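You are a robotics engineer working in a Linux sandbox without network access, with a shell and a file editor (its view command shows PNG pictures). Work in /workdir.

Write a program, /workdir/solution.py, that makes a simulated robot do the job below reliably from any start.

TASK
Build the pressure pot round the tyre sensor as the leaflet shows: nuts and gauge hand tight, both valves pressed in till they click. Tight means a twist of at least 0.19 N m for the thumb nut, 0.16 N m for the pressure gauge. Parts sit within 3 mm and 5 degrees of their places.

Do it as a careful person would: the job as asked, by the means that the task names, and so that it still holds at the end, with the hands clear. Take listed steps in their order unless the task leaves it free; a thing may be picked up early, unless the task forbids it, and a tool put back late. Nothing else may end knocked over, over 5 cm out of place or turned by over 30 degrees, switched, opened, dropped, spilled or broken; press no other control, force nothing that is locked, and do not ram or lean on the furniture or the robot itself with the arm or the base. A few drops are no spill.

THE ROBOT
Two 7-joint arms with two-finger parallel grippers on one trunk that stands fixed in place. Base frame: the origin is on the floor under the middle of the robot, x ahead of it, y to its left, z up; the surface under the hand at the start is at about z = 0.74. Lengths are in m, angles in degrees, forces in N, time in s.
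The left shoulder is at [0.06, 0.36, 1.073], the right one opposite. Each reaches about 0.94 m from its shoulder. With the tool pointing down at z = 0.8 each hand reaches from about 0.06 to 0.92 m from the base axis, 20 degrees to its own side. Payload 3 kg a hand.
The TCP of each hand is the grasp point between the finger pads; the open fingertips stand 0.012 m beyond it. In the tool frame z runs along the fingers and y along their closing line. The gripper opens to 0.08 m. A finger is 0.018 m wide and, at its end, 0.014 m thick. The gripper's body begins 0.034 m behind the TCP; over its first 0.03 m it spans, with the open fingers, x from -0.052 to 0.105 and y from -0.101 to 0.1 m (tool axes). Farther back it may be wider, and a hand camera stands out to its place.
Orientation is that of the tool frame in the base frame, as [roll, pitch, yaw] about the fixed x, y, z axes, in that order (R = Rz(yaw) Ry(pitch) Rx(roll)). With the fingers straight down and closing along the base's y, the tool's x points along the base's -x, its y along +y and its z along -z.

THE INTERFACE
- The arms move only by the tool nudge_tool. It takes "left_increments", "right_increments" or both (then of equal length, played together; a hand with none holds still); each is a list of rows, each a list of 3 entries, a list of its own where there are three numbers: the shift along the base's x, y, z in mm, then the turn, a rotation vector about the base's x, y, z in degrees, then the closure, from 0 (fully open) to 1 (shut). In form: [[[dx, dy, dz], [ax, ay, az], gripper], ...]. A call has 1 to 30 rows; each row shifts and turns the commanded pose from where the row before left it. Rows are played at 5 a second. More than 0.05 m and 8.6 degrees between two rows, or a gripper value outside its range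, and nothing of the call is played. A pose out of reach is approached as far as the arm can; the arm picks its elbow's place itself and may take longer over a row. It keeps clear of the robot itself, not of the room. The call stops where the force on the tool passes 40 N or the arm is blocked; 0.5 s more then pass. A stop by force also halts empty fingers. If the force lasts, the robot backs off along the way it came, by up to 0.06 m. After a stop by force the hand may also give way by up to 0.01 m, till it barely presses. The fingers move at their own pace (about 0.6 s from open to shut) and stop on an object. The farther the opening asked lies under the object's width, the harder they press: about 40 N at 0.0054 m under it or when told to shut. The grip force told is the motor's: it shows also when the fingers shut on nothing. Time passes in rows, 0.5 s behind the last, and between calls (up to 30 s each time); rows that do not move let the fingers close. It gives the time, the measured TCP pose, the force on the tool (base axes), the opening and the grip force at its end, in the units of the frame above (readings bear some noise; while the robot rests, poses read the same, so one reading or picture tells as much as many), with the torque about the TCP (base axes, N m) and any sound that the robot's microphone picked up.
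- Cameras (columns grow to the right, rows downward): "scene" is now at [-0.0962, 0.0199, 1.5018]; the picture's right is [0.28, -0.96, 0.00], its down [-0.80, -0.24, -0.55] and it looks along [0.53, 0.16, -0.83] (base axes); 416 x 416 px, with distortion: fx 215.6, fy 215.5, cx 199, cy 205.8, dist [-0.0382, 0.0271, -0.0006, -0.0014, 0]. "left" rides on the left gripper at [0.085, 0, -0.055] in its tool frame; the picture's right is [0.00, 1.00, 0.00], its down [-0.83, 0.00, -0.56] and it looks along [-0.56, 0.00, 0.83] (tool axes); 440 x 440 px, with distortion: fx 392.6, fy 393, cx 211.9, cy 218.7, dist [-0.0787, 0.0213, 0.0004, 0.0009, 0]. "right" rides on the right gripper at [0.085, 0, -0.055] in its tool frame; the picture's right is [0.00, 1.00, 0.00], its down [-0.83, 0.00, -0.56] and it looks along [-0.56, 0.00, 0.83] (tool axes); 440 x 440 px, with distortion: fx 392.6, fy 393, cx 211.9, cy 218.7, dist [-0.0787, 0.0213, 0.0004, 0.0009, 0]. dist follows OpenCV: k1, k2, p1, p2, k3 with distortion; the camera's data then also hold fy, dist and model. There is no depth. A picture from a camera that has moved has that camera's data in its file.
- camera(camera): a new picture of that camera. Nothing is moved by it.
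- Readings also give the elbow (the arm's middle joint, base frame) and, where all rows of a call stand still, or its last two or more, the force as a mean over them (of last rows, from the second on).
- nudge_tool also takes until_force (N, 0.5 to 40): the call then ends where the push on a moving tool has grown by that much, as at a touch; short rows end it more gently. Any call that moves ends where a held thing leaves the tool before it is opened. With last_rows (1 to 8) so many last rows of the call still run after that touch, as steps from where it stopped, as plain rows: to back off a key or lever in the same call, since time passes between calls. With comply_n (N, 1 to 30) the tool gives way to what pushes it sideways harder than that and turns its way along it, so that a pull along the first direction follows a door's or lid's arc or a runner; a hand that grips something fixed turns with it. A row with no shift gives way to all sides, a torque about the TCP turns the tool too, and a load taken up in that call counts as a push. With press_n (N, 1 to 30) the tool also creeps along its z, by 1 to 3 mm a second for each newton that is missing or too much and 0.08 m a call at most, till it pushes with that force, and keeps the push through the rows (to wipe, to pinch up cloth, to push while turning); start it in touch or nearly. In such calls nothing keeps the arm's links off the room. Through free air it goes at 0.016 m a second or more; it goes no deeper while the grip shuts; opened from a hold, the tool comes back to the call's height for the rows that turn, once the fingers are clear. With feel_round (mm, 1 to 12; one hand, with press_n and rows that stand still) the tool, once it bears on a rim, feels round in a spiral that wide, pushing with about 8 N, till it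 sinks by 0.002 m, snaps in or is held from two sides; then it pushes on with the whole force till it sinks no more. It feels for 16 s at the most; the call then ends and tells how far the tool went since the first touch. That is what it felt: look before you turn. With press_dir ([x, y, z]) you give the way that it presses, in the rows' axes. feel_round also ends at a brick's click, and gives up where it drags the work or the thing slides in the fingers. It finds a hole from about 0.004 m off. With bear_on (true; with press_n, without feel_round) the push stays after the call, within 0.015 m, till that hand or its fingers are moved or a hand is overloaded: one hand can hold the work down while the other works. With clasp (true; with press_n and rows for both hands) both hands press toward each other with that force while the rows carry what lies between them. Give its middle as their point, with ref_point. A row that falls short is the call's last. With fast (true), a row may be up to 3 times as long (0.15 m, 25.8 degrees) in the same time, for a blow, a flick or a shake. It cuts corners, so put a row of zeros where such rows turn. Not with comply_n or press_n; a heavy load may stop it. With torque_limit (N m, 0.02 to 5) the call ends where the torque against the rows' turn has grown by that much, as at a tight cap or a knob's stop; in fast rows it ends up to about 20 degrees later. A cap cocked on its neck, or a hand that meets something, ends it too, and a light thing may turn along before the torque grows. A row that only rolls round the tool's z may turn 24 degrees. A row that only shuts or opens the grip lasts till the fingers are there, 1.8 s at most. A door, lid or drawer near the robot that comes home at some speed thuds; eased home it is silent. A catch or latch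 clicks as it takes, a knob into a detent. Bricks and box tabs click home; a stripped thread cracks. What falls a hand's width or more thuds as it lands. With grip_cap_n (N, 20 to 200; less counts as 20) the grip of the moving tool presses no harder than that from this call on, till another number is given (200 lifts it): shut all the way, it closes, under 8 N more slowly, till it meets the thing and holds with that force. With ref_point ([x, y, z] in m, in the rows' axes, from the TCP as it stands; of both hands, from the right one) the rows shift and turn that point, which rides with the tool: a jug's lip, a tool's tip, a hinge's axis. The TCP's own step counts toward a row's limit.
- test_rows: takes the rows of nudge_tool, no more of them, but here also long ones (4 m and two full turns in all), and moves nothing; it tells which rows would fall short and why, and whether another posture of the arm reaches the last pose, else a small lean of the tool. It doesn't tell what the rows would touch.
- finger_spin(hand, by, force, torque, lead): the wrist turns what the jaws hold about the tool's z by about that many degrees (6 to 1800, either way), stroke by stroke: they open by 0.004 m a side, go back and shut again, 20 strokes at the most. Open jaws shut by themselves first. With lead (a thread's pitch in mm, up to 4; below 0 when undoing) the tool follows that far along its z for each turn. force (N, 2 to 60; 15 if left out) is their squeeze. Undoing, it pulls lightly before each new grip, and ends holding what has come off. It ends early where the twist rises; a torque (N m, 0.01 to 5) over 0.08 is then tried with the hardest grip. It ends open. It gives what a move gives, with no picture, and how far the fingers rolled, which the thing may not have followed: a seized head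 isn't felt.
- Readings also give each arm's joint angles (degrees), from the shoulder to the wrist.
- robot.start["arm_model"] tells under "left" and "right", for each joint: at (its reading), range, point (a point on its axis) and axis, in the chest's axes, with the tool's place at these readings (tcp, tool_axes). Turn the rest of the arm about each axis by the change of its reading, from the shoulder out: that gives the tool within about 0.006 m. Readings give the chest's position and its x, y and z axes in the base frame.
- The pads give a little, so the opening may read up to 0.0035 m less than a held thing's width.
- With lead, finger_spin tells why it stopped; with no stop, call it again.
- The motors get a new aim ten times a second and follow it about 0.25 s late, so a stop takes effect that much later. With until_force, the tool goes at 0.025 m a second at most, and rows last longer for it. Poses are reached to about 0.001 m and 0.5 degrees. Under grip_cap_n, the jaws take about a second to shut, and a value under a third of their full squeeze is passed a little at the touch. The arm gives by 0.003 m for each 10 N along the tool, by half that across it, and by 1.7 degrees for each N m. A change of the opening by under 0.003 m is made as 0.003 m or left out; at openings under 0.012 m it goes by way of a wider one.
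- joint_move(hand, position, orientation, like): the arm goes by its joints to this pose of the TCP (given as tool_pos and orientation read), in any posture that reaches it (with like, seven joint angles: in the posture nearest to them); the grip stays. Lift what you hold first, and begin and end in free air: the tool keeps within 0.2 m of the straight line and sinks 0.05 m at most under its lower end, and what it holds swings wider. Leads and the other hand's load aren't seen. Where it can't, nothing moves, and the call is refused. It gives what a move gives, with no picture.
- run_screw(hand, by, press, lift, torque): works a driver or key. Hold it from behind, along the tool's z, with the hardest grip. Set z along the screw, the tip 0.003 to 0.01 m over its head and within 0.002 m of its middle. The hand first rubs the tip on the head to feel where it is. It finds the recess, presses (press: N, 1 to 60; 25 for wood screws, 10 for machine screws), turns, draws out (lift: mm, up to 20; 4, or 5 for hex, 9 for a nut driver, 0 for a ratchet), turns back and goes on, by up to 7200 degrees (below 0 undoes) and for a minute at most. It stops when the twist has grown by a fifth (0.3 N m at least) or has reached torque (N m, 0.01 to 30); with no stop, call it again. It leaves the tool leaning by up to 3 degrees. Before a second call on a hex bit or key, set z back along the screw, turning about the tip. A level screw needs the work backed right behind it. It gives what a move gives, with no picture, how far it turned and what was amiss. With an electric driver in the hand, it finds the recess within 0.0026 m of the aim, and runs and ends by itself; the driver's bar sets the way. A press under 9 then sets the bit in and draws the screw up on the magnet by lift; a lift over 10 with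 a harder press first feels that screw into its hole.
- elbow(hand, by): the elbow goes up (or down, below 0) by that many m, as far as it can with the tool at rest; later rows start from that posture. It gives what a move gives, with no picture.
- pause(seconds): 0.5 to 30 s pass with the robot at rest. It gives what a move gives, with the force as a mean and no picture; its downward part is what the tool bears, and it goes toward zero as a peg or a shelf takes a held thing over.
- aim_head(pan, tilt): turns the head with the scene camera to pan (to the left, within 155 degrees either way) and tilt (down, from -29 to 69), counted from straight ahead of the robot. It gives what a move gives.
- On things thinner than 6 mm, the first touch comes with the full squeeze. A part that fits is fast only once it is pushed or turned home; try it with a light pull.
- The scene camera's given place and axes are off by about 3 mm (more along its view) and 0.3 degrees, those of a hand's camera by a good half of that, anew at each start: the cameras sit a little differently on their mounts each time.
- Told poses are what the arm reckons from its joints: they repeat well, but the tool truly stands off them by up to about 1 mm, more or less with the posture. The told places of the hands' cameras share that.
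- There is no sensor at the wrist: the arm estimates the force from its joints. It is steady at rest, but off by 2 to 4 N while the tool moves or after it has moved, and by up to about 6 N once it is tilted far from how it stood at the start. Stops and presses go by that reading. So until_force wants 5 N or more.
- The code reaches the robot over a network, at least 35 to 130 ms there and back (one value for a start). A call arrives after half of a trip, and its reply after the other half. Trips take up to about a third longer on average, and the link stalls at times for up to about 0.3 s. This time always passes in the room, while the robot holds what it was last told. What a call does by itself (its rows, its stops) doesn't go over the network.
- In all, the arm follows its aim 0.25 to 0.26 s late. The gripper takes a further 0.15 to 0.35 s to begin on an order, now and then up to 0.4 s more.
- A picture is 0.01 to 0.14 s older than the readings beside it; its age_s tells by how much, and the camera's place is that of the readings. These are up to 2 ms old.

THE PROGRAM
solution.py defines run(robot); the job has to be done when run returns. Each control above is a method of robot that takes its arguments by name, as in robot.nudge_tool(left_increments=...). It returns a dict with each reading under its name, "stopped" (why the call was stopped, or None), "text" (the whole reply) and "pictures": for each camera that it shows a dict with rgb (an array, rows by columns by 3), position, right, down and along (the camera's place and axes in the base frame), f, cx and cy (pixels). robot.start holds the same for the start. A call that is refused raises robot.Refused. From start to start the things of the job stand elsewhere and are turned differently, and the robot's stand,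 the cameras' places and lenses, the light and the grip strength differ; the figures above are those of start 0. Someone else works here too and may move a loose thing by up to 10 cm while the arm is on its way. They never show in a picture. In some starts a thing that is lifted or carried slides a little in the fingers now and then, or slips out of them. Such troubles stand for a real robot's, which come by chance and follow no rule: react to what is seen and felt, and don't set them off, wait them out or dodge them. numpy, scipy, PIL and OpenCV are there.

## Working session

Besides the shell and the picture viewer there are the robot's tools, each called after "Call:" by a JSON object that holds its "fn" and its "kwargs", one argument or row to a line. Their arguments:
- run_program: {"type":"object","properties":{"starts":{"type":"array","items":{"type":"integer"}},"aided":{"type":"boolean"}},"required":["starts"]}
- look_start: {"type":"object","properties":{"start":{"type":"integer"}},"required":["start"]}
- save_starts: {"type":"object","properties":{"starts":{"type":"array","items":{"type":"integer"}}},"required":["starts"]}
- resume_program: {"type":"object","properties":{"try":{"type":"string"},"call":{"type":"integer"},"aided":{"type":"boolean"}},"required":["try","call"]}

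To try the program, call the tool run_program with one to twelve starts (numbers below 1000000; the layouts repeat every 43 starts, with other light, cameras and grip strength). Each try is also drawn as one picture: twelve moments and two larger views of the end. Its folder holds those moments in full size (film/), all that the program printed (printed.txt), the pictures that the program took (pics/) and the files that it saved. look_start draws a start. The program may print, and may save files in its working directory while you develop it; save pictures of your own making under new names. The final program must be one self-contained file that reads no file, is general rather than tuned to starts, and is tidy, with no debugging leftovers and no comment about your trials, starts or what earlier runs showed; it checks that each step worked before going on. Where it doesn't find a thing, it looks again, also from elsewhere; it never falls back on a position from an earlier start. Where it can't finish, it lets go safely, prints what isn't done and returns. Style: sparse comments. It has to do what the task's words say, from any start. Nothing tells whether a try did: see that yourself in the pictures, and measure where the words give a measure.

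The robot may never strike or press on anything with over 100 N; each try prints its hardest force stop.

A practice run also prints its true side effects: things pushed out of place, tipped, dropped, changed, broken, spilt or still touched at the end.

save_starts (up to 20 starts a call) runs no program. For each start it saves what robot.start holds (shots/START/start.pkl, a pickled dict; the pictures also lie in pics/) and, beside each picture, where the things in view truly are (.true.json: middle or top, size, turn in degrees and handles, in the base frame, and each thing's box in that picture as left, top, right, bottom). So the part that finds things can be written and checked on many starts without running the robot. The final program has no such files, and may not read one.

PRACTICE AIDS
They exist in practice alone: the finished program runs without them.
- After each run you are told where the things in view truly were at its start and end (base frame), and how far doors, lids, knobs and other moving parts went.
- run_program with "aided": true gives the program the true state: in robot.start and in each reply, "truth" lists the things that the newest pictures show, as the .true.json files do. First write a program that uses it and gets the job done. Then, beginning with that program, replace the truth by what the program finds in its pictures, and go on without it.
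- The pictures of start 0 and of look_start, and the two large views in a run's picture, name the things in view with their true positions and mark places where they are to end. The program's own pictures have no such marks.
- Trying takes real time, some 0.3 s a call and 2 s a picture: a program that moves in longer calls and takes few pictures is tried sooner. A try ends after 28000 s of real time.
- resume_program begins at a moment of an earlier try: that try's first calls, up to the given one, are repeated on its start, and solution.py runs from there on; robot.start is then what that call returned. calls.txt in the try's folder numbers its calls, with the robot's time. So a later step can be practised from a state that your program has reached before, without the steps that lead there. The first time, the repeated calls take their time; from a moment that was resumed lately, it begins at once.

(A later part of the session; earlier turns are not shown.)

```bash
cd /workdir; cat src/e_arm.py src/g_find.py
```

```text
LET_GO = "left the tool"
STRETCHED = 28.0


class Trouble(Exception):
    """A step did not go as it should."""


class Unreachable(Trouble):
    """No posture does what is wanted."""


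class Refusal(Trouble):
    """The robot did not take a call."""


class Slipped(Trouble):
    """What a hand held has left it."""


class Chain:
    """The kinematics of one arm, for many postures at once."""

    def __init__(self, model, chest):
        self.at = np.array(model["at"], float)
        self.low, self.high = np.array(model["range"], float).T
        self.points = apply(chest, 1000 * np.array(model["point"]))
        self.axes = unit(np.array(model["axis"]) @ chest[:3, :3].T)
        self.tool = chest @ pose(1000 * np.array(model["tcp"]), np.array(model["tool_axes"]).T)

    def forward(self, q):
        R, p = np.tile(np.eye(3), (len(q), 1, 1)), np.zeros((len(q), 3))
        points, axes = [], []
        for k in range(7):
            points.append(R @ self.points[k] + p)
            axes.append(R @ self.axes[k])
            R = R @ turn(np.outer(q[:, k] - self.at[k], self.axes[k]))
            p = points[-1] - R @ self.points[k]
        return R @ self.tool[:3, :3], R @ self.tool[:3, 3] + p, np.stack(points, 1), np.stack(axes, 1)

    def solve(self, poses, seed, rounds):
        """Joint angles for the poses with the last joint left unbounded, and how far each falls short."""
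        q = np.array(np.broadcast_to(seed, (len(poses), 7)), float)
        for _ in range(rounds + 1):
            R, p, points, axes = self.forward(q)
            error = np.c_[(poses[:, :3, 3] - p) / 300, np.radians(rotvec(poses[:, :3, :3] @ R.transpose(0, 2, 1)))]
            if abs(error).max() < 2e-5:
                break
            J = np.concatenate([np.cross(axes, p[:, None] - points) / 300, axes], 2)
            step = (J @ np.linalg.solve(J.transpose(0, 2, 1) @ J + 2e-3 * np.eye(6), error[..., None]))[..., 0]
            q += np.degrees(step * np.minimum(1, 0.3 / (abs(step).max(1, keepdims=True) + 1e-9)))
            q[:, :6] = np.clip(q[:, :6], self.low[:6], self.high[:6])
        return q, 300 * np.linalg.norm(error, axis=1)

    def postures(self, poses):
        """Joint angles near the rest posture, whatever the roll about the tool."""
        upright = np.array([pose(T[:3, 3], swing(self.tool[:3, 2], T[:3, 2]) @ self.tool[:3, :3]) for T in poses])
        keys, first, back = np.unique(upright.round(2).reshape(-1, 16), axis=0, return_index=True, return_inverse=True)
        q, short = self.solve(upright[first], self.at, 30)
        q, short = q[back.ravel()], short[back.ravel()]
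        R, _, _, axes = self.forward(q)
        middle = (self.low[6] + self.high[6]) / 2
        q[:, 6] = middle + wrap(q[:, 6] + (rotvec(poses[:, :3, :3] @ R.transpose(0, 2, 1)) * axes[:, 6]).sum(1) - middle)
        return q, short

    def strain(self, q, short):
        """Nought for an easy posture, growing towards the joints' limits, a stretched arm or wrist and the elbow swung over."""
        room = np.minimum(q - self.low, self.high - q)
        cost = (np.clip(1 - room / 35, 0, None) ** 2).sum(1) * 4 + np.clip((60 - q[:, 3]) / 20, 0, None) ** 2
        cost += np.clip((abs(q[:, 2]) - 90) / 30, 0, None) ** 2 + np.clip((22 - q[:, 5]) / 10, 0, 2.2) ** 2
        return np.where((short < 1) & (room.min(1) > 4) & (q[:, 3] > STRETCHED + 5), cost, np.inf)

    def roll_room(self, q):
        """How far the wrist can still roll in the sense of screwing in, and against it."""
        room = self.high[6] - q[6], q[6] - self.low[6]
        return room if self.axes[6] @ self.tool[:3, 2] > 0 else room[::-1]


def between(A, B, stride=40.0, twist=None):
    """Poses from A to B, one a row, rolling by the given twist about the tool."""
    lean = rotvec(swing(A[:3, 2], B[:3, 2]))
    if twist is None:
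        twist = yaw_of((turn(lean) @ A[:3, :3]).T @ B[:3, 0])
    shift = B[:3, 3] - A[:3, 3]
    n = int(max(np.linalg.norm(shift) / stride, np.hypot(np.linalg.norm(lean), twist) / 8.2)) + 1
    return [pose(A[:3, 3] + k / n * shift, turn(lean, k / n) @ A[:3, :3] @ turn(Z, twist * k / n)) for k in range(1, n + 1)]


def ahead(T, d):
    return shifted(T, d * T[:3, 2])


def raised(T, height):
    return shifted(T, Z * max(0, height - T[2, 3]))


class Link:
    """The robot and its latest readings."""

    def __init__(self, robot):
        self.robot, self.state, self.sounds = robot, robot.start, []

    def call(self, name, **arguments):
        try:
            reply = getattr(self.robot, name)(**arguments)
        except self.robot.Refused as refusal:
            raise Refusal(f"{name} was refused: {refusal}") from None
        if "time_s" in reply:
            self.state = reply
        if reply.get("heard"):
            self.sounds.append(str(reply["heard"]))
            log("heard", reply["heard"])  #D
        return reply


class Arm:
    def __init__(self, link, name):
        self.link, self.name = link, name
        self.side = 1 if name == "left" else -1
        state = link.state
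        chest = pose(1000 * np.array(state["chest position"]), np.array(state["chest axes"]).T)
        self.chain = Chain(state["arm_model"][name], chest)
        self.aim, self.closure = self.tool, 0.0
        self.rest, self.shunned = pose((360, 440 * self.side, 1080), DOWN), []
        self.mount, self.tint = MOUNT, None
        self.held, self.hold, self.grasp, self.mishaps = None, None, None, 0

    def reading(self, what):
        return np.array(self.link.state[f"{self.name}_{what}"], float)

    @property
    def tool(self):
        return pose(1000 * self.reading("tool_pos"), Rotation.from_euler("xyz", self.reading("orientation"), degrees=True).as_matrix())

    @property
    def joints(self):
        return self.reading("joint angles")

    @property
    def opening(self):
        return 1000 * float(self.reading("grip_width"))

    def rows(self, poses):
        return [[(B[:3, 3] - A[:3, 3]).tolist(), rotvec(B[:3, :3] @ A[:3, :3].T).tolist(), self.closure]
                for A, B in zip([self.aim, *poses], poses)]

    def play(self, poses, **options):
        for k in range(0, len(poses), 30):
            chunk = poses[k:k + 30]
            reply = self.link.call("nudge_tool", **{self.name + "_increments": self.rows(chunk)}, **options)
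            self.aim = self.tool if reply["stopped"] or "press_n" in options else chunk[-1]
            if reply["stopped"]:
                self.check_hold()
                break
        return reply

    def check_hold(self):
        if self.held and (LET_GO in (self.link.state["stopped"] or "") or self.opening < self.grasp.width / 3):
            raise Slipped(f"the {self.held.kind} slipped out of the fingers")

    def follow(self, poses):
        """Go through the poses in free air."""
        goal = poses[-1]
        for _ in range(3):
            reply = self.play(poses)
            miss = inv(goal) @ self.tool
            if not reply["stopped"] and np.linalg.norm(miss[:3, 3]) < 3.5 and np.linalg.norm(rotvec(miss[:3, :3])) < 2:
                return
            log("short", six(miss), reply["stopped"])  #D
            self.aim = self.tool
            if np.linalg.norm(miss[:3, 3]) > 15 or reply["stopped"] and LET_GO not in reply["stopped"]:
                break
            poses = between(self.aim, goal, 5)
        raise Unreachable(f"the {self.name} hand did not get there: {reply['stopped']}")

    def line(self, T, stride=20.0):
        self.follow(between(self.aim, T, stride))

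    def trim(self, T, within=0.35, tries=4):
        """Take out what the arm's friction leaves between the tool and the pose."""
        for _ in range(tries):
            now = self.tool
            error = T[:3, 3] - now[:3, 3]
            if np.linalg.norm(error) < within:
                break
            self.play([pose(self.aim[:3, 3] + 0.7 * error, T[:3, :3])])

    def guarded(self, T, force, stride=4.0):
        """Move until something pushes back; tells whether it did."""
        return bool(self.play(between(self.aim, T, stride), until_force=force)["stopped"])

    def feel_in(self, width=3, force=8):
        self.play([self.aim], press_n=force, feel_round=width, press_dir=[0, 0, -1])
        log("feel", news(self.link.state))  #D

    def grip(self, opening, **options):
        self.closure = float(np.clip(1 - opening / 80, 0, 1))
        return self.play([self.aim], **options)

    def picture(self):
        return View(self.link.call("camera", camera=self.name)["pictures"][self.name], self)

    def track(self, poses, q=None):
        """The joint angles with which the arm would follow these poses, or None if it cannot."""
        chain, path = self.chain, [self.joints if q is None else q]
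        least = min(2, min(chain.roll_room(path[0])) - 4)
        for T in poses:
            seed = path[-1].copy()
            seed[3] = max(seed[3], STRETCHED + 4)
            q, short = chain.solve(T[None], seed, 3)
            if short[0] > 6 or q[0, 3] < STRETCHED or min(chain.roll_room(q[0])) < least:
                return None
            path.append(q[0])

    def easiest(self, T):
        return self.chain.postures(T[None])[0][0]

    def raise_elbow(self):
        easy, real = self.chain.forward(np.array([self.easiest(self.aim), self.joints]))[2][:, 3, 2]
        if easy - real > 25:
            self.link.call("elbow", hand=self.name, by=float(easy - real) / 1000)
            log("elbow", r1(easy - real), r1(self.joints, 0), r1(self.easiest(self.aim), 0), six(inv(self.aim) @ self.tool))  #D
            self.aim = self.tool

    def jump(self, T):
        """Go by the joints to the easiest posture for a pose."""
        self.link.call("joint_move", hand=self.name, position=(T[:3, 3] / 1000).tolist(), like=self.easiest(T).tolist(),
                       orientation=Rotation.from_matrix(T[:3, :3]).as_euler("xyz", degrees=True).tolist())
        log("jump", r1(self.joints, 0), r1(self.easiest(T), 0), six(inv(T) @ self.tool), news(self.link.state))  #D
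        self.aim = self.tool
        self.check_hold()
# The parts in the order in which they are told apart, and how many there are.
COUNTS = {"base": 1, "seal": 2, "tube": 1, "lid": 1, "gauge": 1, "sensor": 1, "safety valve": 1, "filler valve": 1,
          "washer": 3, "nut": 3}
LEAST_EDGES = dict.fromkeys(COUNTS, 0.42) | {"tube": 0.3}
NEAR_SWEEP = [(-90, -370), (70, -370), (70, -140), (-90, -140), (-90, 90), (70, 90), (70, 310), (-90, 310)]
FAR_SWEEP = [(-150, 440), (120, 460), (170, 200), (-170, 200), (-170, -30), (170, -30), (170, -260), (-170, -260),
             (-150, -480), (120, -480)]


class Gone(Trouble):
    """A thing is not where it was last seen."""


class Finder(Mover):
    """Keeps the picture of the world true."""

    @property
    def base(self):
        return self.world.all("base")[0]

    def survey(self):
        world = self.world
        for arm in self.arms:
            self.park(arm)
        for pan, tilt in ((8, 50), (0, 58), (22, 45), (-10, 45)):
            self.link.call("aim_head", pan=pan, tilt=tilt)
            world.board, world.leaflet, score = find_furniture(View(self.link.call("camera", camera="scene")["pictures"]["scene"]))
            if score > 0.4:
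                break
        else:
            raise Trouble("the parts board and the leaflet were not found")
        views = self.sweep(NEAR_SWEEP)
        for arm in self.arms:
            self.calibrate(arm, [view for view in views if view.arm is arm])
        board = refine_board(views, world.board)
        world.leaflet = refine_leaflet(views, board @ inv(world.board) @ world.leaflet)
        world.board, world.brink = board, find_brink(views, board)
        if not self.take_stock(views):
            self.take_stock(views + self.sweep(FAR_SWEEP))

    def sweep(self, places):
        views = []
        for x, y in places:
            try:
                views.append(self.look(apply(self.world.board, [x, y, 0]), 330, self.arms[y > 0]))
            except Unreachable:
                continue
        return views

    def calibrate(self, arm, views):
        mount, share = max((find_mount(view) for view in views), key=lambda found: found[1], default=(None, 0))
        if share < 0.6:
            raise Trouble(f"the {arm.name} camera does not show its fingers")
        arm.mount, arm.tint = mount, np.median([board_tint(view, self.world.board) for view in views], 0)
        for view in views:
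            view.camera = view.tool @ mount

    def take_stock(self, views):
        """Look for the parts that have not been found yet; tells whether none is missing."""
        world = self.world
        for kind, count in COUNTS.items():
            wanted = count - len(world.all(kind))
            for score, T in search(kind, views, world, count=wanted) if wanted else []:
                racked = kind == "washer" and min(gap(peg, T[:3, 3]) for peg in apply(world.board, PEGS)) < 8
                if score > (0.62 if kind in ("washer", "gauge") and not racked else 0.4):
                    world.things.append(Thing(kind, T))
        return len(world.things) == sum(COUNTS.values())

    def loose(self, kind):
        """A part of this kind that is not fitted yet."""
        thing = next((thing for thing in self.world.all(kind) if thing.seat is None), None)
        if thing is None:
            thing = Thing(kind, self.world.board)
            self.find_again(thing, 1)
            self.world.things.append(thing)
        return thing

    def two_views(self, thing, arm=None):
        reach = 135 + 0.9 * RADII[thing.kind]
        first = self.look(thing.centre, reach, arm, skip=[thing])
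        return [first, self.look(thing.centre, reach, first.arm, [first], [thing])]

    def measure(self, thing, arm=None):
        """Fix a thing's pose from close by, going after it if it has been moved."""
        for attempt in range(4):
            views = self.two_views(thing, arm)
            T, colour, edges = locate(thing, views, self.world, [thing])
            log("measure", thing.kind, r1(colour, 2), r1(edges, 2), six(T))  #D
            least = LEAST_EDGES[thing.kind] - 0.07 * (colour > 0.62)
            clear = edges > LEAST_EDGES[thing.kind] + 0.13 and (colour > 0.3 or thing.kind in (*SHINY, "tube"))
            if clear or edges > least and colour > 0.45:
                thing.T, thing.views = self.bedded(T) if thing.kind == "washer" else T, views
                log("versus", versus(thing))  #D
                return
            self.find_again(thing, attempt)
            arm = None
        raise Trouble(f"the {thing.kind} could not be made out")

    def bedded(self, T):
        """A washer's pose, raised to the peg or the surface under it."""
        pegs = [peg[2] for peg in apply(self.world.board, PEGS) if gap(peg, T[:3, 3]) < 5 and T[2, 3] > peg[2] - 4.5]
        return raised(T, pegs[0] - 0.3 if pegs else self.world.ground(T[:3, 3]))

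    def find_again(self, thing, effort=0):
        place, thing.upset = np.array([*thing.centre[:2], BOARD_Z]), True
        for step in range(min(effort, 2), 3):
            views = self.sweep((NEAR_SWEEP, NEAR_SWEEP + FAR_SWEEP)[step - 1]) if step else [self.look(place, 350, skip=[thing])]
            for attitudes in (ATTITUDES, UPSETS):
                found = search(thing.kind, views, self.world, [thing], 1, attitudes)
                log("search", step, [(r1(s, 2), six(T)) for s, T in found])  #D
                if found and found[0][0] > (0.5 if step < 2 else 0.4):
                    thing.T, thing.views = found[0][1], []
                    return
            if thing.kind == "washer" and self.comb(thing, place if step else self.base.centre):
                return
        raise Trouble(f"the {thing.kind} is nowhere to be seen")

    def comb(self, washer, place):
        target = np.array([*place[:2], BOARD_Z + 45])
        views = [self.look(target, 280)]
        views.append(self.look(target, 280, unlike=views))
        share, T = scour(washer, views, place, self.world)
        log("comb", r1(share, 2), six(T))  #D
        if share > 0.48:
            washer.T, washer.views = T, []
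        return share > 0.48

    def confirm(self, thing, view):
        """Check with a newer view that a measured thing has not stirred, and sharpen its pose."""
        free, covers = vacant(view, thing.kind, self.world, [thing]), self.world.bodies([thing])
        score, there = Window(view, thing.kind, thing.centre, free, 6).best(thing.T)
        edges = refit(thing.kind, thing.T, [view], [0.7] * 6, covers, (3, 2, 1.2, 0.8))[1]
        log("confirm", r1(score, 2), r1(gap(there[:3, 3], thing.T[:3, 3])), r1(edges, 2))  #D
        if edges < (0.33 if thing.kind == "washer" else 0.45) and (score < 0.4 or gap(there[:3, 3], thing.T[:3, 3]) > 3.5):
            raise Gone(f"the {thing.kind} has been moved")
        tilt = min(TILTS.get(thing.kind, 0.3), 3)
        thing.views = thing.views + [view]
        T, _ = refit(thing.kind, thing.T, thing.views, [1, 1, 1, tilt, tilt, 2], covers, (2, 1.2, 0.8))
        thing.T = self.bedded(T) if thing.kind == "washer" else T
```

```bash
cd /workdir; cat src/f_plan.py
```

```text
STANDOFF = 45.0


class Thing:
    def __init__(self, kind, T):
        self.kind, self.T, self.shape = kind, T, SHAPES[kind]
        self.views, self.seat, self.upset = [], None, False

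    @property
    def body(self):
        return self.shape, self.T

    @property
    def centre(self):
        return apply(self.T, MIDDLES[self.kind])


class World:
    """What is known to stand on the table."""

    def __init__(self):
        self.board, self.leaflet, self.brink, self.things = None, None, None, []

    def bodies(self, skip=()):
        fixed = [(shape, T) for shape, T in ((BOARD, self.board), (LEAFLET, self.leaflet)) if T is not None]
        return fixed + [thing.body for thing in self.things if thing not in skip]

    def all(self, kind):
        return [thing for thing in self.things if thing.kind == kind]

    def showing(self, skip=()):
        """The bodies whose colours could be taken for a part's."""
        return [(LEAFLET, self.leaflet), (FLOOR, self.brink)] + [thing.body for thing in self.things if thing not in skip]

    def ground(self, P):
        """The height of the broad surface under each point."""
        level = np.where((abs(apply(inv(self.board), P)[..., :2]) < [165, 400]).all(-1), BOARD_Z, TABLE_Z)
        for thing in self.things:
            if thing.kind == "base" or thing.kind in ("tube", "lid") and thing.seat is not None:
                for piece in {"base": thing.shape[:3:2], "tube": [POT], "lid": thing.shape[:2]}[thing.kind]:
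                    top = apply(thing.T, piece.corners)[:, 2].max()
                    over = distance(P * [1, 1, 0] + (top - 1) * Z, [([piece], thing.T)]) < 0
                    level = np.where(over, np.maximum(level, top), level)
        return level

    def clearance(self, shape, poses, skip=(), enough=30.0):
        """For each pose, how far the shape keeps from everything."""
        poses = np.asarray(poses)
        own = shell(shape, 14)
        points = own @ poses[:, :3, :3].transpose(0, 2, 1) + poses[:, None, :3, 3]
        out = np.minimum(points[..., 2].min(1) - TABLE_Z, enough)
        broad = [(BOARD[:1], self.board), (LEAFLET, self.leaflet)]
        out = np.minimum(out, distance(points, [body for body in broad if body[1] is not None]).min(1))
        small = [thing.body for thing in self.things if thing not in skip]
        if self.board is not None:
            small.append((BOARD[1:], self.board))
        if not small:
            return out
        cloud = np.vstack([apply(T, shell(pieces, 5)) for pieces, T in small])
        cloud = cloud[cloud[:, 2] > points[..., 2].min() - enough]
        low, high = own.min(0) - enough, own.max(0) + enough
        for k, T in enumerate(poses):
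            if out[k] > 0:
                near = apply(inv(T), cloud[cloud[:, 2] > points[k, :, 2].min() - enough])
                near = near[((near > low) & (near < high)).all(1)]
                out[k] = min(out[k], distance(near, [(shape, np.eye(4))]).min(initial=enough))
        return out


def crowding(room, least, ample):
    return np.where(room < least, np.inf, 4 * np.clip((ample - room) / (ample - least), 0, None) ** 2)


def leeway(T, end, room):
    """The clearance asked of a pose on a route, given that at one of its ends; straight up and down the hand hardly strays."""
    astray = gap(T[:3, 3], end[:3, 3]) + 2 * np.linalg.norm(rotvec(T[:3, :3] @ end[:3, :3].T))
    return min(room - 1 + 0.15 * np.linalg.norm(T[:3, 3] - end[:3, 3]), max(8, room - 5) + 0.15 * astray)


class Mover:
    """Takes the hands from place to place, clear of the world and of each other."""

    def __init__(self, robot):
        self.link = Link(robot)
        self.arms = [Arm(self.link, name) for name in ("right", "left")]
        self.world = World()

    def other(self, arm):
        return self.arms[arm is self.arms[0]]

    def limb_room(self, arm, q):
        """For each posture, how far the wrist and the forearm keep from everything, the other arm's foot and resting hand included."""
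        points, other = arm.chain.forward(q)[2], self.other(arm)
        forearm = points[:, 4, None] + np.linspace(0, 0.6, 4)[:, None] * (points[:, 3] - points[:, 4])[:, None]
        posts = [np.linalg.norm((limb - post)[..., :2], axis=-1).min(1) - radius
                 for limb, post, radius in ((forearm, other.chain.points[0], 175), (forearm, other.rest[:3, 3], 125),
                                            (points[:, 6:], other.rest[:3, 3], 125))]
        return np.minimum.reduce([np.minimum(distance(forearm, self.world.bodies()), forearm[..., 2] - TABLE_Z).min(1), *posts])

    def strain(self, arm, poses):
        q, short = arm.chain.postures(poses)
        cost = np.where(self.limb_room(arm, q) > 85, arm.chain.strain(q, short), np.inf)
        for T in arm.shunned:
            cost += 6 * (np.linalg.norm(poses[:, :3, 3] - T[:3, 3], axis=1) < 40) * (poses[:, :3, 2] @ T[:3, 2] > 0.96)
        return cost

    def rate(self, arm, poses, opening, skip=(), rise=0.0):
        """The cost of bringing the hand to each pose along its fingers, and of lifting it from there."""
        stands = [poses] + [np.array([ahead(T, -d) for T in poses]) for d in (STANDOFF / 3, STANDOFF)]
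        if rise:
            stands.append(np.array([shifted(T, rise * Z) for T in poses]))
        cost = np.where(poses[:, 2, 2] < 0.05, 0.0, np.inf)
        for stand in stands:
            for shape, least, ample in ((fingers(opening), 0.4, 3.0), (PALM, 2.5, 14)):
                live = np.flatnonzero(np.isfinite(cost))
                if len(live):
                    cost[live] = np.maximum(cost[live], crowding(self.world.clearance(shape, stand[live], skip, ample), least, ample))
        live = np.flatnonzero(np.isfinite(cost))
        if len(live):
            cost[live] += np.max([self.strain(arm, stand[live]) for stand in (stands[0], *stands[2:])], 0)
        return cost

    def outline(self, arm):
        return PALM + fingers(arm.opening) + (placed(arm.held.shape, arm.hold) if arm.held else [])

    def routes(self, start, goal):
        twist = yaw_of((swing(start[:3, 2], goal[:3, 2]) @ start[:3, :3]).T @ goal[:3, 0])
        for height in (0, 860, 900, 950, 1010, 1080):
            if 0 < height < min(start[2, 3], goal[2, 3]) + 10:
                continue
            up, over = (raised(T, height) for T in (start, goal))
            for roll in (twist, twist - np.copysign(360, twist)):
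                yield ((between(start, up, 30) if height > start[2, 3] else []) + between(up, over, twist=roll)
                       + (between(over, goal, 25) if height > goal[2, 3] else []))

    def find_route(self, arm, start, q, goal):
        """Poses that lead to the goal clear of everything and leave the arm in an easy posture, or None."""
        shape, skip = self.outline(arm), [arm.held]
        ends = self.world.clearance(shape, [start, goal], skip)
        easy = arm.chain.forward(arm.easiest(goal)[None])[2][0]
        for route in self.routes(start, goal):
            need = [min(20, *(leeway(T, U, room) for U, room in zip((start, goal), ends))) for T in route]
            path = arm.track(route, q) if (self.world.clearance(shape, route, skip) >= need).all() else None
            if path is not None:
                room, last = self.limb_room(arm, path), arm.chain.forward(path[-1:])[2][0]
                if room.min() > min(75, room[0] - 5) and np.linalg.norm(last[4] - easy[4]) < 45 and last[3, 2] > easy[3, 2] - 70:
                    return route
        return None

    def travel(self, arm, goal, alone=True):
        """Take a hand to a pose, if need be by way of an easy one; a pose that it fails to reach is shunned from then on."""
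        if alone:
            self.park(self.other(arm))
        easy = pose(((goal[0, 3] + arm.aim[0, 3]) / 2, 280 * arm.side, 1010), DOWN)
        try:
            if not (self.make_for(arm, goal) or self.make_for(arm, easy) and self.make_for(arm, goal)):
                raise Unreachable(f"the {arm.name} hand finds no way there")
        except Unreachable:
            arm.shunned.append(goal)
            raise

    def make_for(self, arm, goal):
        arm.raise_elbow()
        route = self.find_route(arm, arm.aim, arm.joints, goal)
        steep = angle(goal[:3, 2], -Z) > 40 and angle(goal[:3, 2], arm.aim[:3, 2]) > 25
        if not route or steep and abs(arm.track(route)[-1] - arm.easiest(goal)).max() > 50:
            self.swing_over(arm, goal)
            route = self.find_route(arm, arm.aim, arm.joints, goal)
        if route:
            arm.follow(route)
        return bool(route)

    def swing_over(self, arm, goal):
        """Go by way of the joints to an easy posture high over the goal, if there is one that leads down to it."""
        heights, backs = ((1010, 1060), (0, -60, 60, 120)) if arm.held else ((1060, 1010), (60, 0, 120, -60))
        overs = (shifted(raised(goal, height), -back * X) for height in heights for back in backs)
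        overs = [T for T in overs if np.isfinite(self.strain(arm, T[None])[0]) and self.find_route(arm, T, arm.easiest(T), goal)]
        for height in heights if overs else ():
            rise = next((poses for poses in self.rises(arm, height) if arm.track(poses) is not None and self.lifts_clear(arm, poses)), None)
            if rise:
                arm.follow(rise)
                for T in overs:
                    with contextlib.suppress(Refusal):
                        if self.swings_clear(arm, arm.easiest(T)):
                            return arm.jump(T)

    def rises(self, arm, height):
        """Ways up to this height; a load is first taken away from the table's edge."""
        inward = np.clip(self.world.board[0, 3] - 30 - arm.aim[0, 3], 0, 110) if arm.held else 0
        for twist, share, back in itertools.product((0, -80, 80), (1, 0.5, 0), (0, -60, 60, 140)):
            start = shifted(arm.aim, share * inward * X)
            yield between(arm.aim, start, 30) + between(start, shifted(raised(start, height), -back * X), 30, twist)

    def lifts_clear(self, arm, poses):
        room = self.world.clearance(self.outline(arm), [arm.aim, *poses], [arm.held])
        return room.min() >= min(room[0] - 1, 15)

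    def swings_clear(self, arm, q):
        R, p = arm.chain.forward(np.linspace(arm.joints, q, 16))[:2]
        return self.world.clearance(self.outline(arm), [pose(*stand) for stand in zip(p, R)], [arm.held], 40).min() >= 40

    def park(self, arm):
        if np.linalg.norm(arm.aim[:3, 3] - arm.rest[:3, 3]) > 20:
            self.travel(arm, arm.rest, alone=False)

    def viewpoints(self, arm, target, reach, unlike=(), skip=()):
        """Tool poses that centre the target in the picture, and their costs."""
        poses = []
        for yaw in range(-180, 180, 30):
            for pitch in (34, 22, 10, -5):
                R = turn(Z, yaw) @ turn(Y, pitch) @ DOWN
                poses.append(pose(target - R @ (MOUNT[:3, 3] + reach * MOUNT[:3, 2]), R))
        poses = np.array(poses)
        cost = self.strain(arm, poses)
        live = np.flatnonzero(np.isfinite(cost))
        if len(live):
            cost[live] += crowding(self.world.clearance(self.outline(arm), poses[live], [arm.held]), 15, 30)
        others = self.world.bodies([*skip, arm.held])
        for k in np.flatnonzero(np.isfinite(cost)):
            sight = poses[k, :3, :3] @ MOUNT[:3, 2]
            cost[k] += angle(sight, -Z) / 20 + np.linalg.norm(rotvec(poses[k, :3, :3] @ arm.aim[:3, :3].T)) / 90
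            cost[k] += sum(max(0, 38 - angle(sight, target - view.eye)) / 3 for view in unlike)
            cost[k] += 6 * hidden(target + np.array([[8, 0, 5], [-8, 0, 5], [0, 8, 5], [0, -8, 5]]), target - reach * sight, others, 0).mean()
        return poses, cost

    def look(self, target, reach, arm=None, unlike=(), skip=()):
        """Take a picture of the place with the hand that is best suited."""
        options = []
        for hand in [arm] if arm else [a for a in self.arms if not a.held]:
            for farther, penalty in ((0, 0), (70, 2.5)):
                poses, cost = self.viewpoints(hand, target, reach + farther, unlike, skip)
                away = np.linalg.norm(hand.aim[:2, 3] - target[:2]) / 250 - hand.side * target[1] / 300
                options.append((cost.min() + penalty + away, hand, poses[cost.argmin()]))
                if cost.min() < 4:
                    break
        cost, hand, goal = min(options, key=lambda option: option[0])
        if not np.isfinite(cost):
            raise Unreachable("there is no way to look at that place")
        self.travel(hand, goal)
        return hand.picture()
```

```bash
cd /workdir; cat src/h_handle.py
```

```text
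class Hold:
    """A way to grip a thing: the tool's pose in the thing's frame, and the jaws' width on it and before."""

    def __init__(self, tool, width, play, cost=0.0, squeeze=200, skims=False):
        self.tool, self.width, self.gape, self.cost = tool, width, width + play, cost
        self.squeeze, self.skims = squeeze, skims

    def fits(self, opening):
        return self.width - 4.5 < opening < self.width + 2


def leaning(point, depth, lean=0.0, roll=0.0):
    """The tool leaning about its closing line, with the point this deep between the pads."""
    return ahead(pose(point, turn(Z, roll) @ turn(Y, lean) @ DOWN), -depth)


def side_holds(height, width, leans, depths, cost=0.0, plays=(14, 6), frame=np.eye(4), squeeze=200):
    """Holds that close along the frame's y at this height on its z."""
    return [Hold(frame @ leaning(height * Z, depth, lean), width, play, cost + min(abs(lean), 90) / 45 + depth / 8 + (14 - play) / 6, squeeze)
            for lean in leans for depth in depths for play in plays]


def end_holds(length, depths, squeeze=200):
    across = np.array([Y, Z, X]).T
    return [Hold(ahead(pose(length / 2 * Z, across @ turn(Z, roll)), -depth), length, 10, depth / 3, squeeze) for roll in (0, 180) for depth in depths]


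def wall_holds(radius, height, width):
    return [Hold(leaning([0, radius, height], TIP, roll=roll), width, 12) for roll in (0, 180)]


def skim_hold(lean, play):
    """The fingertips, or their lower corners, on a washer that lies flat."""
    point = [-5.5 * np.sign(lean), 0, 0.6 + 9 * abs(np.sin(np.radians(lean)))]
    return Hold(leaning(point, TIP, lean), 17.6, play, 3 + abs(lean) / 6 + (10 - play) / 3, 20, skims=True)


def both_ways(*leans):
    return sorted({wrap(sense * lean) for lean in leans for sense in (1, -1)})


def clears(kind, hold):
    """Whether the hand in this hold keeps off the rest of the thing."""
    return distance(shell(SHAPES[kind], 3), [(PALM + fingers(hold.width + 1), hold.tool)]).min() > 0


VALVE_LEANS = (0, 20, -20, 50, 57, 63, 69, 76, 90, -50)
ODD_LEANS = (-65, -90, *both_ways(110, 135, 155, 180))
ALL_LEANS = both_ways(*range(20, 181, 20), 90)
HOLDS = {
    "safety valve": side_holds(30, 19.7, VALVE_LEANS, (4, 7.5)) + side_holds(35, 19.7, (57, 63, 69, 76), (7.5,), 0.3),
    "filler valve": side_holds(23.5, 17.6, VALVE_LEANS, (4, 7.5)) + side_holds(27, 17.6, (57, 63, 69), (8.5,), 0.5)
    + side_holds(40.5, 7.2, (63, 69, 76), (7.5,), 9),
    "sensor": [Hold(leaning([x, 0, 7], TIP, lean, roll), 66.2, 13, abs(lean) / 20 + abs(x) / 5)
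               for x in (0, 4, 6, 7.5) for lean in (0, 12, -12) for roll in (0, 180)],
    "seal": wall_holds(52.35, 1.5, 8.1),
    "tube": wall_holds(51.45, TUBE_HEIGHT - 13, 6.1),
    "lid": [Hold(leaning([0, 0, LID_PLATE + 4], TIP, roll=roll), 32, 16) for roll in range(0, 120, 15)],
    "washer": [Hold(leaning([0, 0, -4.5], TIP), 17.6, 10, squeeze=20), *[skim_hold(lean, play) for lean in (0, 15, -15, -25, 30, 42) for play in (10, 4)]],
    "nut": [Hold(leaning([0, 0, 5], TIP), 25.2, play, (14 - play) / 6) for play in (14, 6)],
    "gauge": [Hold(leaning([0, 0, 23], TIP), 50.4, 16)],
}
# Holds that only serve to put a thing down again in a better way.
LOOSE_HOLDS = {
    "safety valve": side_holds(28, 19.7, ODD_LEANS, (4, 7.5)) + side_holds(17, 15.7, (-90, 90), (7.5,))
    + side_holds(0, 6.8, (-90, 90), (5, 8.5), 4) + end_holds(37.7, (8, 10.5)),
    "filler valve": side_holds(21, 17.6, ODD_LEANS, (4, 7.5)) + side_holds(13, 17.6, (-90, 90), (7.5,))
    + side_holds(41, 7.2, (-90, 90), (4, 7.5), 4) + end_holds(47.7, (8, 10.5)),
    "sensor": [hold for frame, width, cost in [(flat(0, 0, 7, a), 66.2, 0) for a in (0, 180)] + [(flat(0, y, 7, a), 29.2, 1) for y in (-22, 22) for a in (90, 270)]
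               + [(pose((0, y, 6.6), turn(Z, a) @ turn(X, 90)), 13.2, 1) for y in (-23, 23) for a in (0, 180)]
               for hold in side_holds(0, width, [0, *ALL_LEANS], (9,), cost, (10,), frame)],
    "lid": [hold for roll in range(0, 120, 30) for hold in side_holds(LID_TOP - 9, 32, both_ways(20, 40, 60), (7,), 1, (12,), flat(0, 0, 0, roll))],
    "washer": side_holds(1.5, 17.6, both_ways(50, 70, 90, 110, 130), (8,), 1, (10, 4), squeeze=20),
    "nut": side_holds(10, 25.2, both_ways(12, 24, 36, 48, 62, 75, 90, 110, 130, 155, 180), (3, 6.5))
    + side_holds(10.5, 25.2, both_ways(24, 36, 48, 62, 90), (9,), 1, (6,)) + end_holds(14.5, (9, 13)),
    "gauge": side_holds(29, 50.4, [0, *ALL_LEANS], (2, 7.5), 0, (12,)),
}
LOOSE_HOLDS = {kind: [hold for hold in holds if clears(kind, hold)] for kind, holds in LOOSE_HOLDS.items()}
SPINS = {kind: [turn(Z, a) for a in range(0, 360, step)]
         for kind, step in (dict.fromkeys(SHAPES, 15) | {"sensor": 360, "lid": 120, "seal": 6, "tube": 6}).items()}


def levelled(thing):
    """A round thing's pose, spun about its axis so that its y lies level."""
    axis = thing.T[:3, 2]
    if len(SPINS[thing.kind]) < 4 or angle(axis, Z) < 3:
        return thing.T
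    y = unit(np.cross(Z, axis + 1e-6 * X))
    return pose(thing.T[:3, 3], np.array([np.cross(y, axis), y, axis]).T)


def standing(kind, R, spot):
    """The pose of a thing that touches the surface at this spot in this attitude."""
    low = (np.vstack([apply(piece.at, piece.corners) for piece in SHAPES[kind]]) @ R.T)[:, 2].min()
    return pose(spot - (R @ MIDDLES[kind]) * [1, 1, 0] - low * Z, R)


class Plan:
    """Which hand takes a thing in which hold, turned how far about the thing's axis."""

    def __init__(self, cost=np.inf, arm=None, hold=None, spin=np.eye(3)):
        self.cost, self.arm, self.hold, self.spin = cost, arm, hold, spin


class Handler(Finder):
    """Picks things up and puts them down."""

    def holder(self, thing):
        return next((arm for arm in self.arms if arm.held is thing), None)

    def rate_spins(self, arm, thing, T, hold, opening, rise=0.0):
        """For each turn of a thing about its axis, the cost of holding it at this pose."""
        poses = np.array([T @ pose(R=R) @ hold.tool for R in SPINS[thing.kind]])
        return self.rate(arm, poses, opening, [thing], rise) + (abs(poses[:, 2, 1]) * 12) ** 2 / 3

    def plan_take(self, arm, thing, T, hold):
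        cost = self.rate_spins(arm, thing, T, hold, hold.gape)
        return Plan(cost.min() + hold.cost, arm, hold, SPINS[thing.kind][cost.argmin()])

    def plan_askew(self, thing, holds):
        """Grips a little off the thing's axes, for where the true ones have no room."""
        axis, plans = thing.T[:3, 2], []
        level = swing(axis, axis * [1, 1, 0]) if abs(axis[2]) < 0.35 else np.eye(3)
        for skew, spin in itertools.product((0, 10, -10), (0, 5, 10)):
            T = pose(thing.centre, turn(Z, skew) @ level) @ pose(-thing.centre) @ thing.T @ pose(R=turn(Z, spin))
            for plan in (self.plan_take(arm, thing, T, hold) for hold in holds for arm in self.arms):
                hold = copy.copy(plan.hold)
                hold.tool = inv(thing.T) @ T @ pose(R=plan.spin) @ hold.tool
                plans.append(Plan(plan.cost + abs(skew) / 10, plan.arm, hold))
        return plans

    def endings(self, thing, goal):
        """The hands and holds with which a thing can be put at a pose, cheapest first."""
        plans = [Plan(self.rate_spins(arm, thing, goal, hold, hold.width + 6, 25).min(), arm, hold)
                 for hold in HOLDS[thing.kind] for arm in self.arms]
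        return sorted((plan for plan in plans if np.isfinite(plan.cost)), key=lambda plan: plan.cost + plan.hold.cost)

    def plan(self, thing, T, endings):
        """The cheapest way to take a thing from a pose to one of these endings in one grip."""
        best = Plan()
        for end in endings:
            rest = end.cost + bool(thing.views and thing.views[0].arm is not end.arm) - end.arm.side * T[1, 3] / 400 + 1.5
            if rest + end.hold.cost < best.cost:
                plan = self.plan_take(end.arm, thing, T, end.hold)
                plan.cost += rest
                best = min(best, plan, key=lambda plan: plan.cost)
        return best

    def free_spots(self, thing):
        """Roomy places on the board, and on the lid once it is on."""
        world = self.world
        grid = apply(world.board, np.mgrid[-125:126:25, -350:351:25, :1].reshape(3, -1).T)
        bodies = [(BOARD[1:], world.board), (LEAFLET, world.leaflet)] + [other.body for other in world.things if other is not thing]
        room = np.minimum(distance(grid + 6 * Z, bodies), distance(grid + 60 * Z, bodies)) - RADII[thing.kind]
        merit = np.minimum(room, 70) - 0.12 * np.linalg.norm(grid[:, :2] - [480, 0], axis=1)
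        spots = []
        for k in np.argsort(-merit):
            if room[k] > 12 and len(spots) < 3 and gap(grid[k], thing.centre) > 30 and all(gap(grid[k], spot) > 110 for spot in spots):
                spots.append(grid[k])
        lids = [lid for lid in world.all("lid") if lid.seat is not None and thing.kind == "nut"]
        return spots + [apply(lid.T, 38 * heading(a) + LID_PLATE * Z) for lid in lids for a in (60, 180, 300)]

    def plan_stand(self, valve, takes, T, onward):
        """The cheapest of these grips for standing a valve in its holder, and its pose there."""
        best, final = Plan(), None
        for take in takes:
            if take.cost + onward < best.cost:
                total = take.cost + onward + self.rate_spins(take.arm, valve, T, take.hold, take.hold.width + 6, 25)
                if total.min() < best.cost:
                    best, final = Plan(total.min(), take.arm, take.hold, take.spin), T @ pose(R=SPINS[valve.kind][total.argmin()])
        return best, final

    def plan_restage(self, thing, takes, endings):
        """The cheapest of these grips for laying a thing down where it can be taken for its goal, and its pose at letting go."""
        kind = thing.kind
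        lying, drop = "valve" in kind, 6 if kind == "washer" else 0
        tips = (0, 12, -12, 24, -24) if lying or kind == "nut" else (0,)
        options = [(yaw, side, tip) for yaw in range(0, 360, 30) for side in ((90, -90) if lying else (0,)) for tip in tips]
        takes, onward = sorted(takes, key=lambda take: take.cost)[:30], {}
        best, final, stands, from_upright = Plan(), None, [], np.inf
        if lying:
            upright = self.world.board @ HOLDERS[kind].at @ pose((HOLDER_TOP - VALVE_STEM) * Z)
            stands, from_upright = self.endings(thing, upright), self.plan(thing, upright, endings).cost + 1
            best, final = self.plan_stand(thing, takes, upright, from_upright)
        for number, spot in enumerate(self.free_spots(thing)):
            poses = np.array([standing(kind, turn(Z, yaw) @ turn(Y, side + tip), spot + drop * Z) for yaw, side, tip in options])
            for take in takes:
                if not take.cost + 1 < best.cost:
                    break
                total = take.cost + number / 3 + self.rate(take.arm, poses @ take.hold.tool, take.hold.width + 6, [thing], 25)
                total += np.array([abs(tip) * (0.6 if spot[2] > BOARD_Z + 5 else 0.15) for _, _, tip in options])
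                for k in np.argsort(total)[:6]:
                    if not total[k] + 1 < best.cost:
                        break
                    yaw, side, _ = options[k]
                    key = number, (yaw + side) % 360 if lying or kind in ("sensor", "lid") else 0
                    if key not in onward:
                        laid = standing(kind, turn(Z, yaw) @ turn(Y, side), spot)
                        onward[key] = self.plan(thing, laid, endings).cost
                        if onward[key] > from_upright + 4:
                            onward[key] = min(onward[key], from_upright + self.plan(thing, laid, stands).cost)
                    if total[k] + onward[key] < best.cost:
                        best, final = Plan(total[k] + onward[key], take.arm, take.hold, take.spin), poses[k]
        return best, final

    def plan_shift(self, thing, takes):
        """The cheapest of these grips for just taking a thing out into the open, and its pose there:
        as low and upright as may be, and with its top not turned away from the robot."""
        tools = [turn(Z, yaw) @ turn(Y, lean) @ DOWN for yaw in range(0, 360, 45) for lean in range(-40, 61, 10)]
        kind, best, final = thing.kind, Plan(), None
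        for take, spot in itertools.product(sorted(takes, key=lambda take: take.cost)[:60], self.free_spots(thing)[:2]):
            poses = np.array([standing(kind, R @ take.hold.tool[:3, :3].T, spot + 6 * Z * (kind == "washer")) for R in tools])
            total = take.cost + 25 * np.maximum(poses[:, 0, 2], 0) + [
                abs(angle(T[:3, 2], Z) - 90 * ("valve" in kind)) / 2 + (apply(T, MIDDLES[kind]) - spot)[2] for T in poses]
            live = np.flatnonzero(total < best.cost)
            if len(live):
                total = total[live] + self.rate(take.arm, poses[live] @ take.hold.tool, take.hold.width + 6, [thing], 25)
                if total.min() < best.cost:
                    best, final = Plan(total.min(), take.arm, take.hold, take.spin), poses[live[total.argmin()]]
        return best, final

    def choose(self, thing, endings, impatience):
        """How to take a thing: for one of these endings, or else to lay it down again at the pose given with the plan."""
        plan = self.plan(thing, thing.T, endings)
        if plan.cost < 9:
            return plan, None
        holds = HOLDS[thing.kind] + LOOSE_HOLDS.get(thing.kind, [])
        takes = [self.plan_take(arm, thing, thing.T, hold) for hold in holds for arm in self.arms]
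        detour, final = self.plan_restage(thing, takes, endings)
        if min(plan.cost, detour.cost) > 25:
            takes += self.plan_askew(thing, holds)
            detour, final = self.plan_restage(thing, takes, endings)
        if not plan.arm and not detour.arm:
            detour, final = self.plan_shift(thing, takes)
        log("restage", r1(plan.cost), r1(detour.cost), six(thing.T))  #D
        return (detour, final) if detour.cost + impatience < plan.cost else (plan, None)

    def fingertip_pose(self, points, stroke, skip, leans=(0, 10, -10)):
        """A hand and its pose for pushing down on one of these points with shut fingers, with room for this stroke."""
        poses = np.array([leaning(point, TIP, lean, roll) @ pose(8 * X * np.sign(lean) * (abs(lean) > 10))
                          for point in points for lean in leans for roll in range(0, 360, 15)])
        options = [(np.max([self.rate(arm, pose(d) @ poses, opening, skip) for d, opening in ((0 * Z, 0), (stroke, 0), (25 * Z, 80))], 0)
                    + 200 * (1 + poses[:, 2, 2]) + gap(arm.aim[:3, 3], points[0]) / 300, arm) for arm in self.arms]
        cost, arm = min(options, key=lambda option: option[0].min())
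        if not np.isfinite(cost.min()):
            raise Unreachable("there is no way to press there")
        return arm, poses[cost.argmin()]

    def drag(self, thing):
        """Press on a thing that has no room for the fingers round it and draw it out into the open."""
        world, body = self.world, apply(thing.T, shell(thing.shape, 3))
        others = [(BOARD[int(world.ground(thing.centre) > TABLE_Z):], world.board), *world.showing([thing])]
        stroke = max((35 * heading(a) for a in range(0, 360, 15)),
                     key=lambda d: sum(np.sort(distance(body + share * d, others))[:len(body) // 8].mean() for share in (0.2, 0.6, 1)))
        crown = body[np.linalg.norm((body - thing.centre)[:, :2], axis=1) < 10]
        top = np.array([*thing.centre[:2], crown[:, 2].max()])
        arm, T = self.fingertip_pose([top, top + 4 * unit(stroke)], stroke, [thing], (0, 20, -20, 35, 45))
        self.travel(arm, shifted(T, 25 * Z))
        arm.grip(0)
        arm.line(shifted(T, 5 * Z))
        if arm.guarded(shifted(T, max(-9, world.ground(top) - top[2]) * Z), 5, 1.2):
            arm.play(between(arm.aim, shifted(arm.aim, stroke), 3), press_n=6, press_dir=[0, 0, -1])
            thing.T = shifted(thing.T, stroke)
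        log("drag", r1(stroke), six(T), six(arm.tool), news(self.link.state))  #D
        thing.upset = True
        arm.line(shifted(arm.aim, 30 * Z), 8)
        arm.grip(80)

    def fetch(self, thing, goal):
        """Get the thing into a hand so that it can be put at its goal."""
        endings = self.endings(thing, goal)
        if not endings:
            raise Unreachable(f"there is no room for a hand at the place of the {thing.kind}")
        for attempt in range(9):
            arm = self.holder(thing)
            if arm and any(end.arm is arm and end.hold is arm.grasp for end in endings) and arm.mishaps < 2:
                return arm
            if arm:
                self.put_away(arm, endings)
            try:
                self.pick_up(thing, endings, attempt)
            except Gone as gone:
                print(gone)
                self.find_again(thing)
        raise Trouble(f"the {thing.kind} could not be picked up")

    def pick_up(self, thing, endings, impatience):
        self.measure(thing, self.plan(thing, levelled(thing), endings).arm)
        thing.T = levelled(thing)
        plan, final = self.choose(thing, endings, impatience)
        if not plan.arm:
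            return self.drag(thing)
        self.take(thing, plan)
        log("fetched", plan.arm.name, r1(plan.cost), "open", r1(plan.arm.opening), six(plan.hold.tool))  #D
        if final is not None:
            self.set_down(plan.arm, final)

    def put_away(self, arm, endings=()):
        thing, takes = arm.held, [Plan(0, arm, arm.grasp)]
        final = self.plan_restage(thing, takes, endings)[1] if endings else None
        final = self.plan_shift(thing, takes)[1] if final is None else final
        if final is None:
            raise Unreachable(f"there is no place to put the {thing.kind} down")
        self.set_down(arm, final)

    def set_down(self, arm, T):
        bore = VALVE_STEM if "valve" in arm.held.kind and T[2, 2] > 0.9 else 0
        self.travel(arm, shifted(T @ inv(arm.hold), (20 + bore / 2) * Z))
        self.study_grip(arm, arm.picture())
        goal = T @ inv(arm.hold)
        arm.line(shifted(goal, (6 + bore) * Z))
        if bore:
            arm.trim(shifted(goal, (3 + bore) * Z))
        if arm.guarded(shifted(arm.aim, (goal[2, 3] - 1.5 - arm.aim[2, 3]) * Z), 5, 1.5) and bore and arm.tool[2, 3] > goal[2, 3] + 5:
            arm.feel_in()
        arm.held.upset |= T[2, 2] < 0.98
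        self.release(arm, arm.grasp.gape)

    def take(self, thing, plan):
        arm, hold = plan.arm, plan.hold
        thing.T = thing.T @ pose(R=plan.spin)
        if arm.closure:
            arm.grip(80)
        self.travel(arm, ahead(thing.T @ hold.tool, -STANDOFF))
        self.confirm(thing, arm.picture())
        goal = thing.T @ hold.tool
        arm.grip(hold.gape)
        arm.line(ahead(goal, -STANDOFF + 8))
        if not (arm.guarded(ahead(goal, -4), 9) or arm.guarded(goal, 9, 1.2)):
            arm.trim(goal, 0.5, 2)
        elif np.linalg.norm(arm.tool[:3, 3] - goal[:3, 3]) < 2.5:
            arm.play([ahead(arm.aim, -1)])
        else:
            self.release(arm, hold.gape)
            raise Gone(f"the fingers met something on the way to the {thing.kind}")
        if hold.skims and arm.guarded(ahead(arm.aim, 5), 5, 1):
            goal = ahead(goal, (inv(goal) @ arm.tool)[2, 3] - 0.6)
        miss = (inv(arm.tool) @ goal)[:3, 3]
        arm.grip(0, grip_cap_n=hold.squeeze)
        if not hold.fits(arm.opening):
            self.release(arm, hold.gape)
            raise Gone(f"the fingers did not close on the {thing.kind}")
        self.world.things.remove(thing)
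        arm.held, arm.hold, arm.grasp, arm.mishaps = thing, pose(miss * [1, 0, 1]) @ inv(hold.tool), hold, 0
        start = arm.aim
        if thing.centre[2] < BOARD_Z + LID_LEVEL or gap(thing.centre, self.base.centre) > 110:
            arm.line(shifted(start, 30 * Z), 8)
        elif arm.guarded(shifted(start, 30 * Z), 14):
            arm.play(between(arm.aim, start, 4))
            self.release(arm, hold.gape)
            raise Gone(f"the {thing.kind} is caught on the pot")

    def release(self, arm, opening):
        """Let go and draw the hand back along its fingers."""
        thing, arm.held = arm.held, None
        if thing:
            thing.T, thing.views = arm.tool @ arm.hold, []
            self.world.things.append(thing)
        if arm.tool[2, 3] > arm.aim[2, 3] + 0.8:
            arm.play([pose(arm.tool[:3, 3], arm.aim[:3, :3])])
        arm.grip(opening)
        arm.line(ahead(arm.aim, -14), 7)
        arm.line(ahead(arm.aim, 14 - STANDOFF))
        arm.grip(80, grip_cap_n=200)

    def study_grip(self, arm, view):
        """Measure how the thing really lies between the pads, allowing for a slide."""
        local, kind = view.from_tool(), arm.held.kind
        if kind == "lid":
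            arm.hold = ears_turned([local], arm.hold)
        pinch = pose((0, 0, 6))
        shape = placed(SHAPES[kind], inv(pinch) @ arm.hold)
        spread = [1, 0.3, 1, 6 if kind == "washer" else 0.7, 3, 0.7]

        def settle(start):
            return fit([local], shape, start, spread, (6, 4, 2, 1.2, 0.8), spacing=2.5)

        T, share = settle(pinch)
        if share < 0.6:
            down = -view.tool[2, :3] * [1, 0, 1]
            slides = [pose(R=turn(Y, a)) for a in (-25, -15, -7, 7, 15, 25)] + [pose(d * down) for d in (-4, 4, 8)]
            slid = settle(max((settle(pinch @ slide) for slide in slides), key=lambda found: found[1])[0])
            T, share = slid if slid[1] > share + 0.08 else (T, share)
        arm.hold = T @ inv(pinch) @ arm.hold
        log("grip", r1(share, 2), six(T @ inv(pinch)), r1(arm.opening))  #D
```

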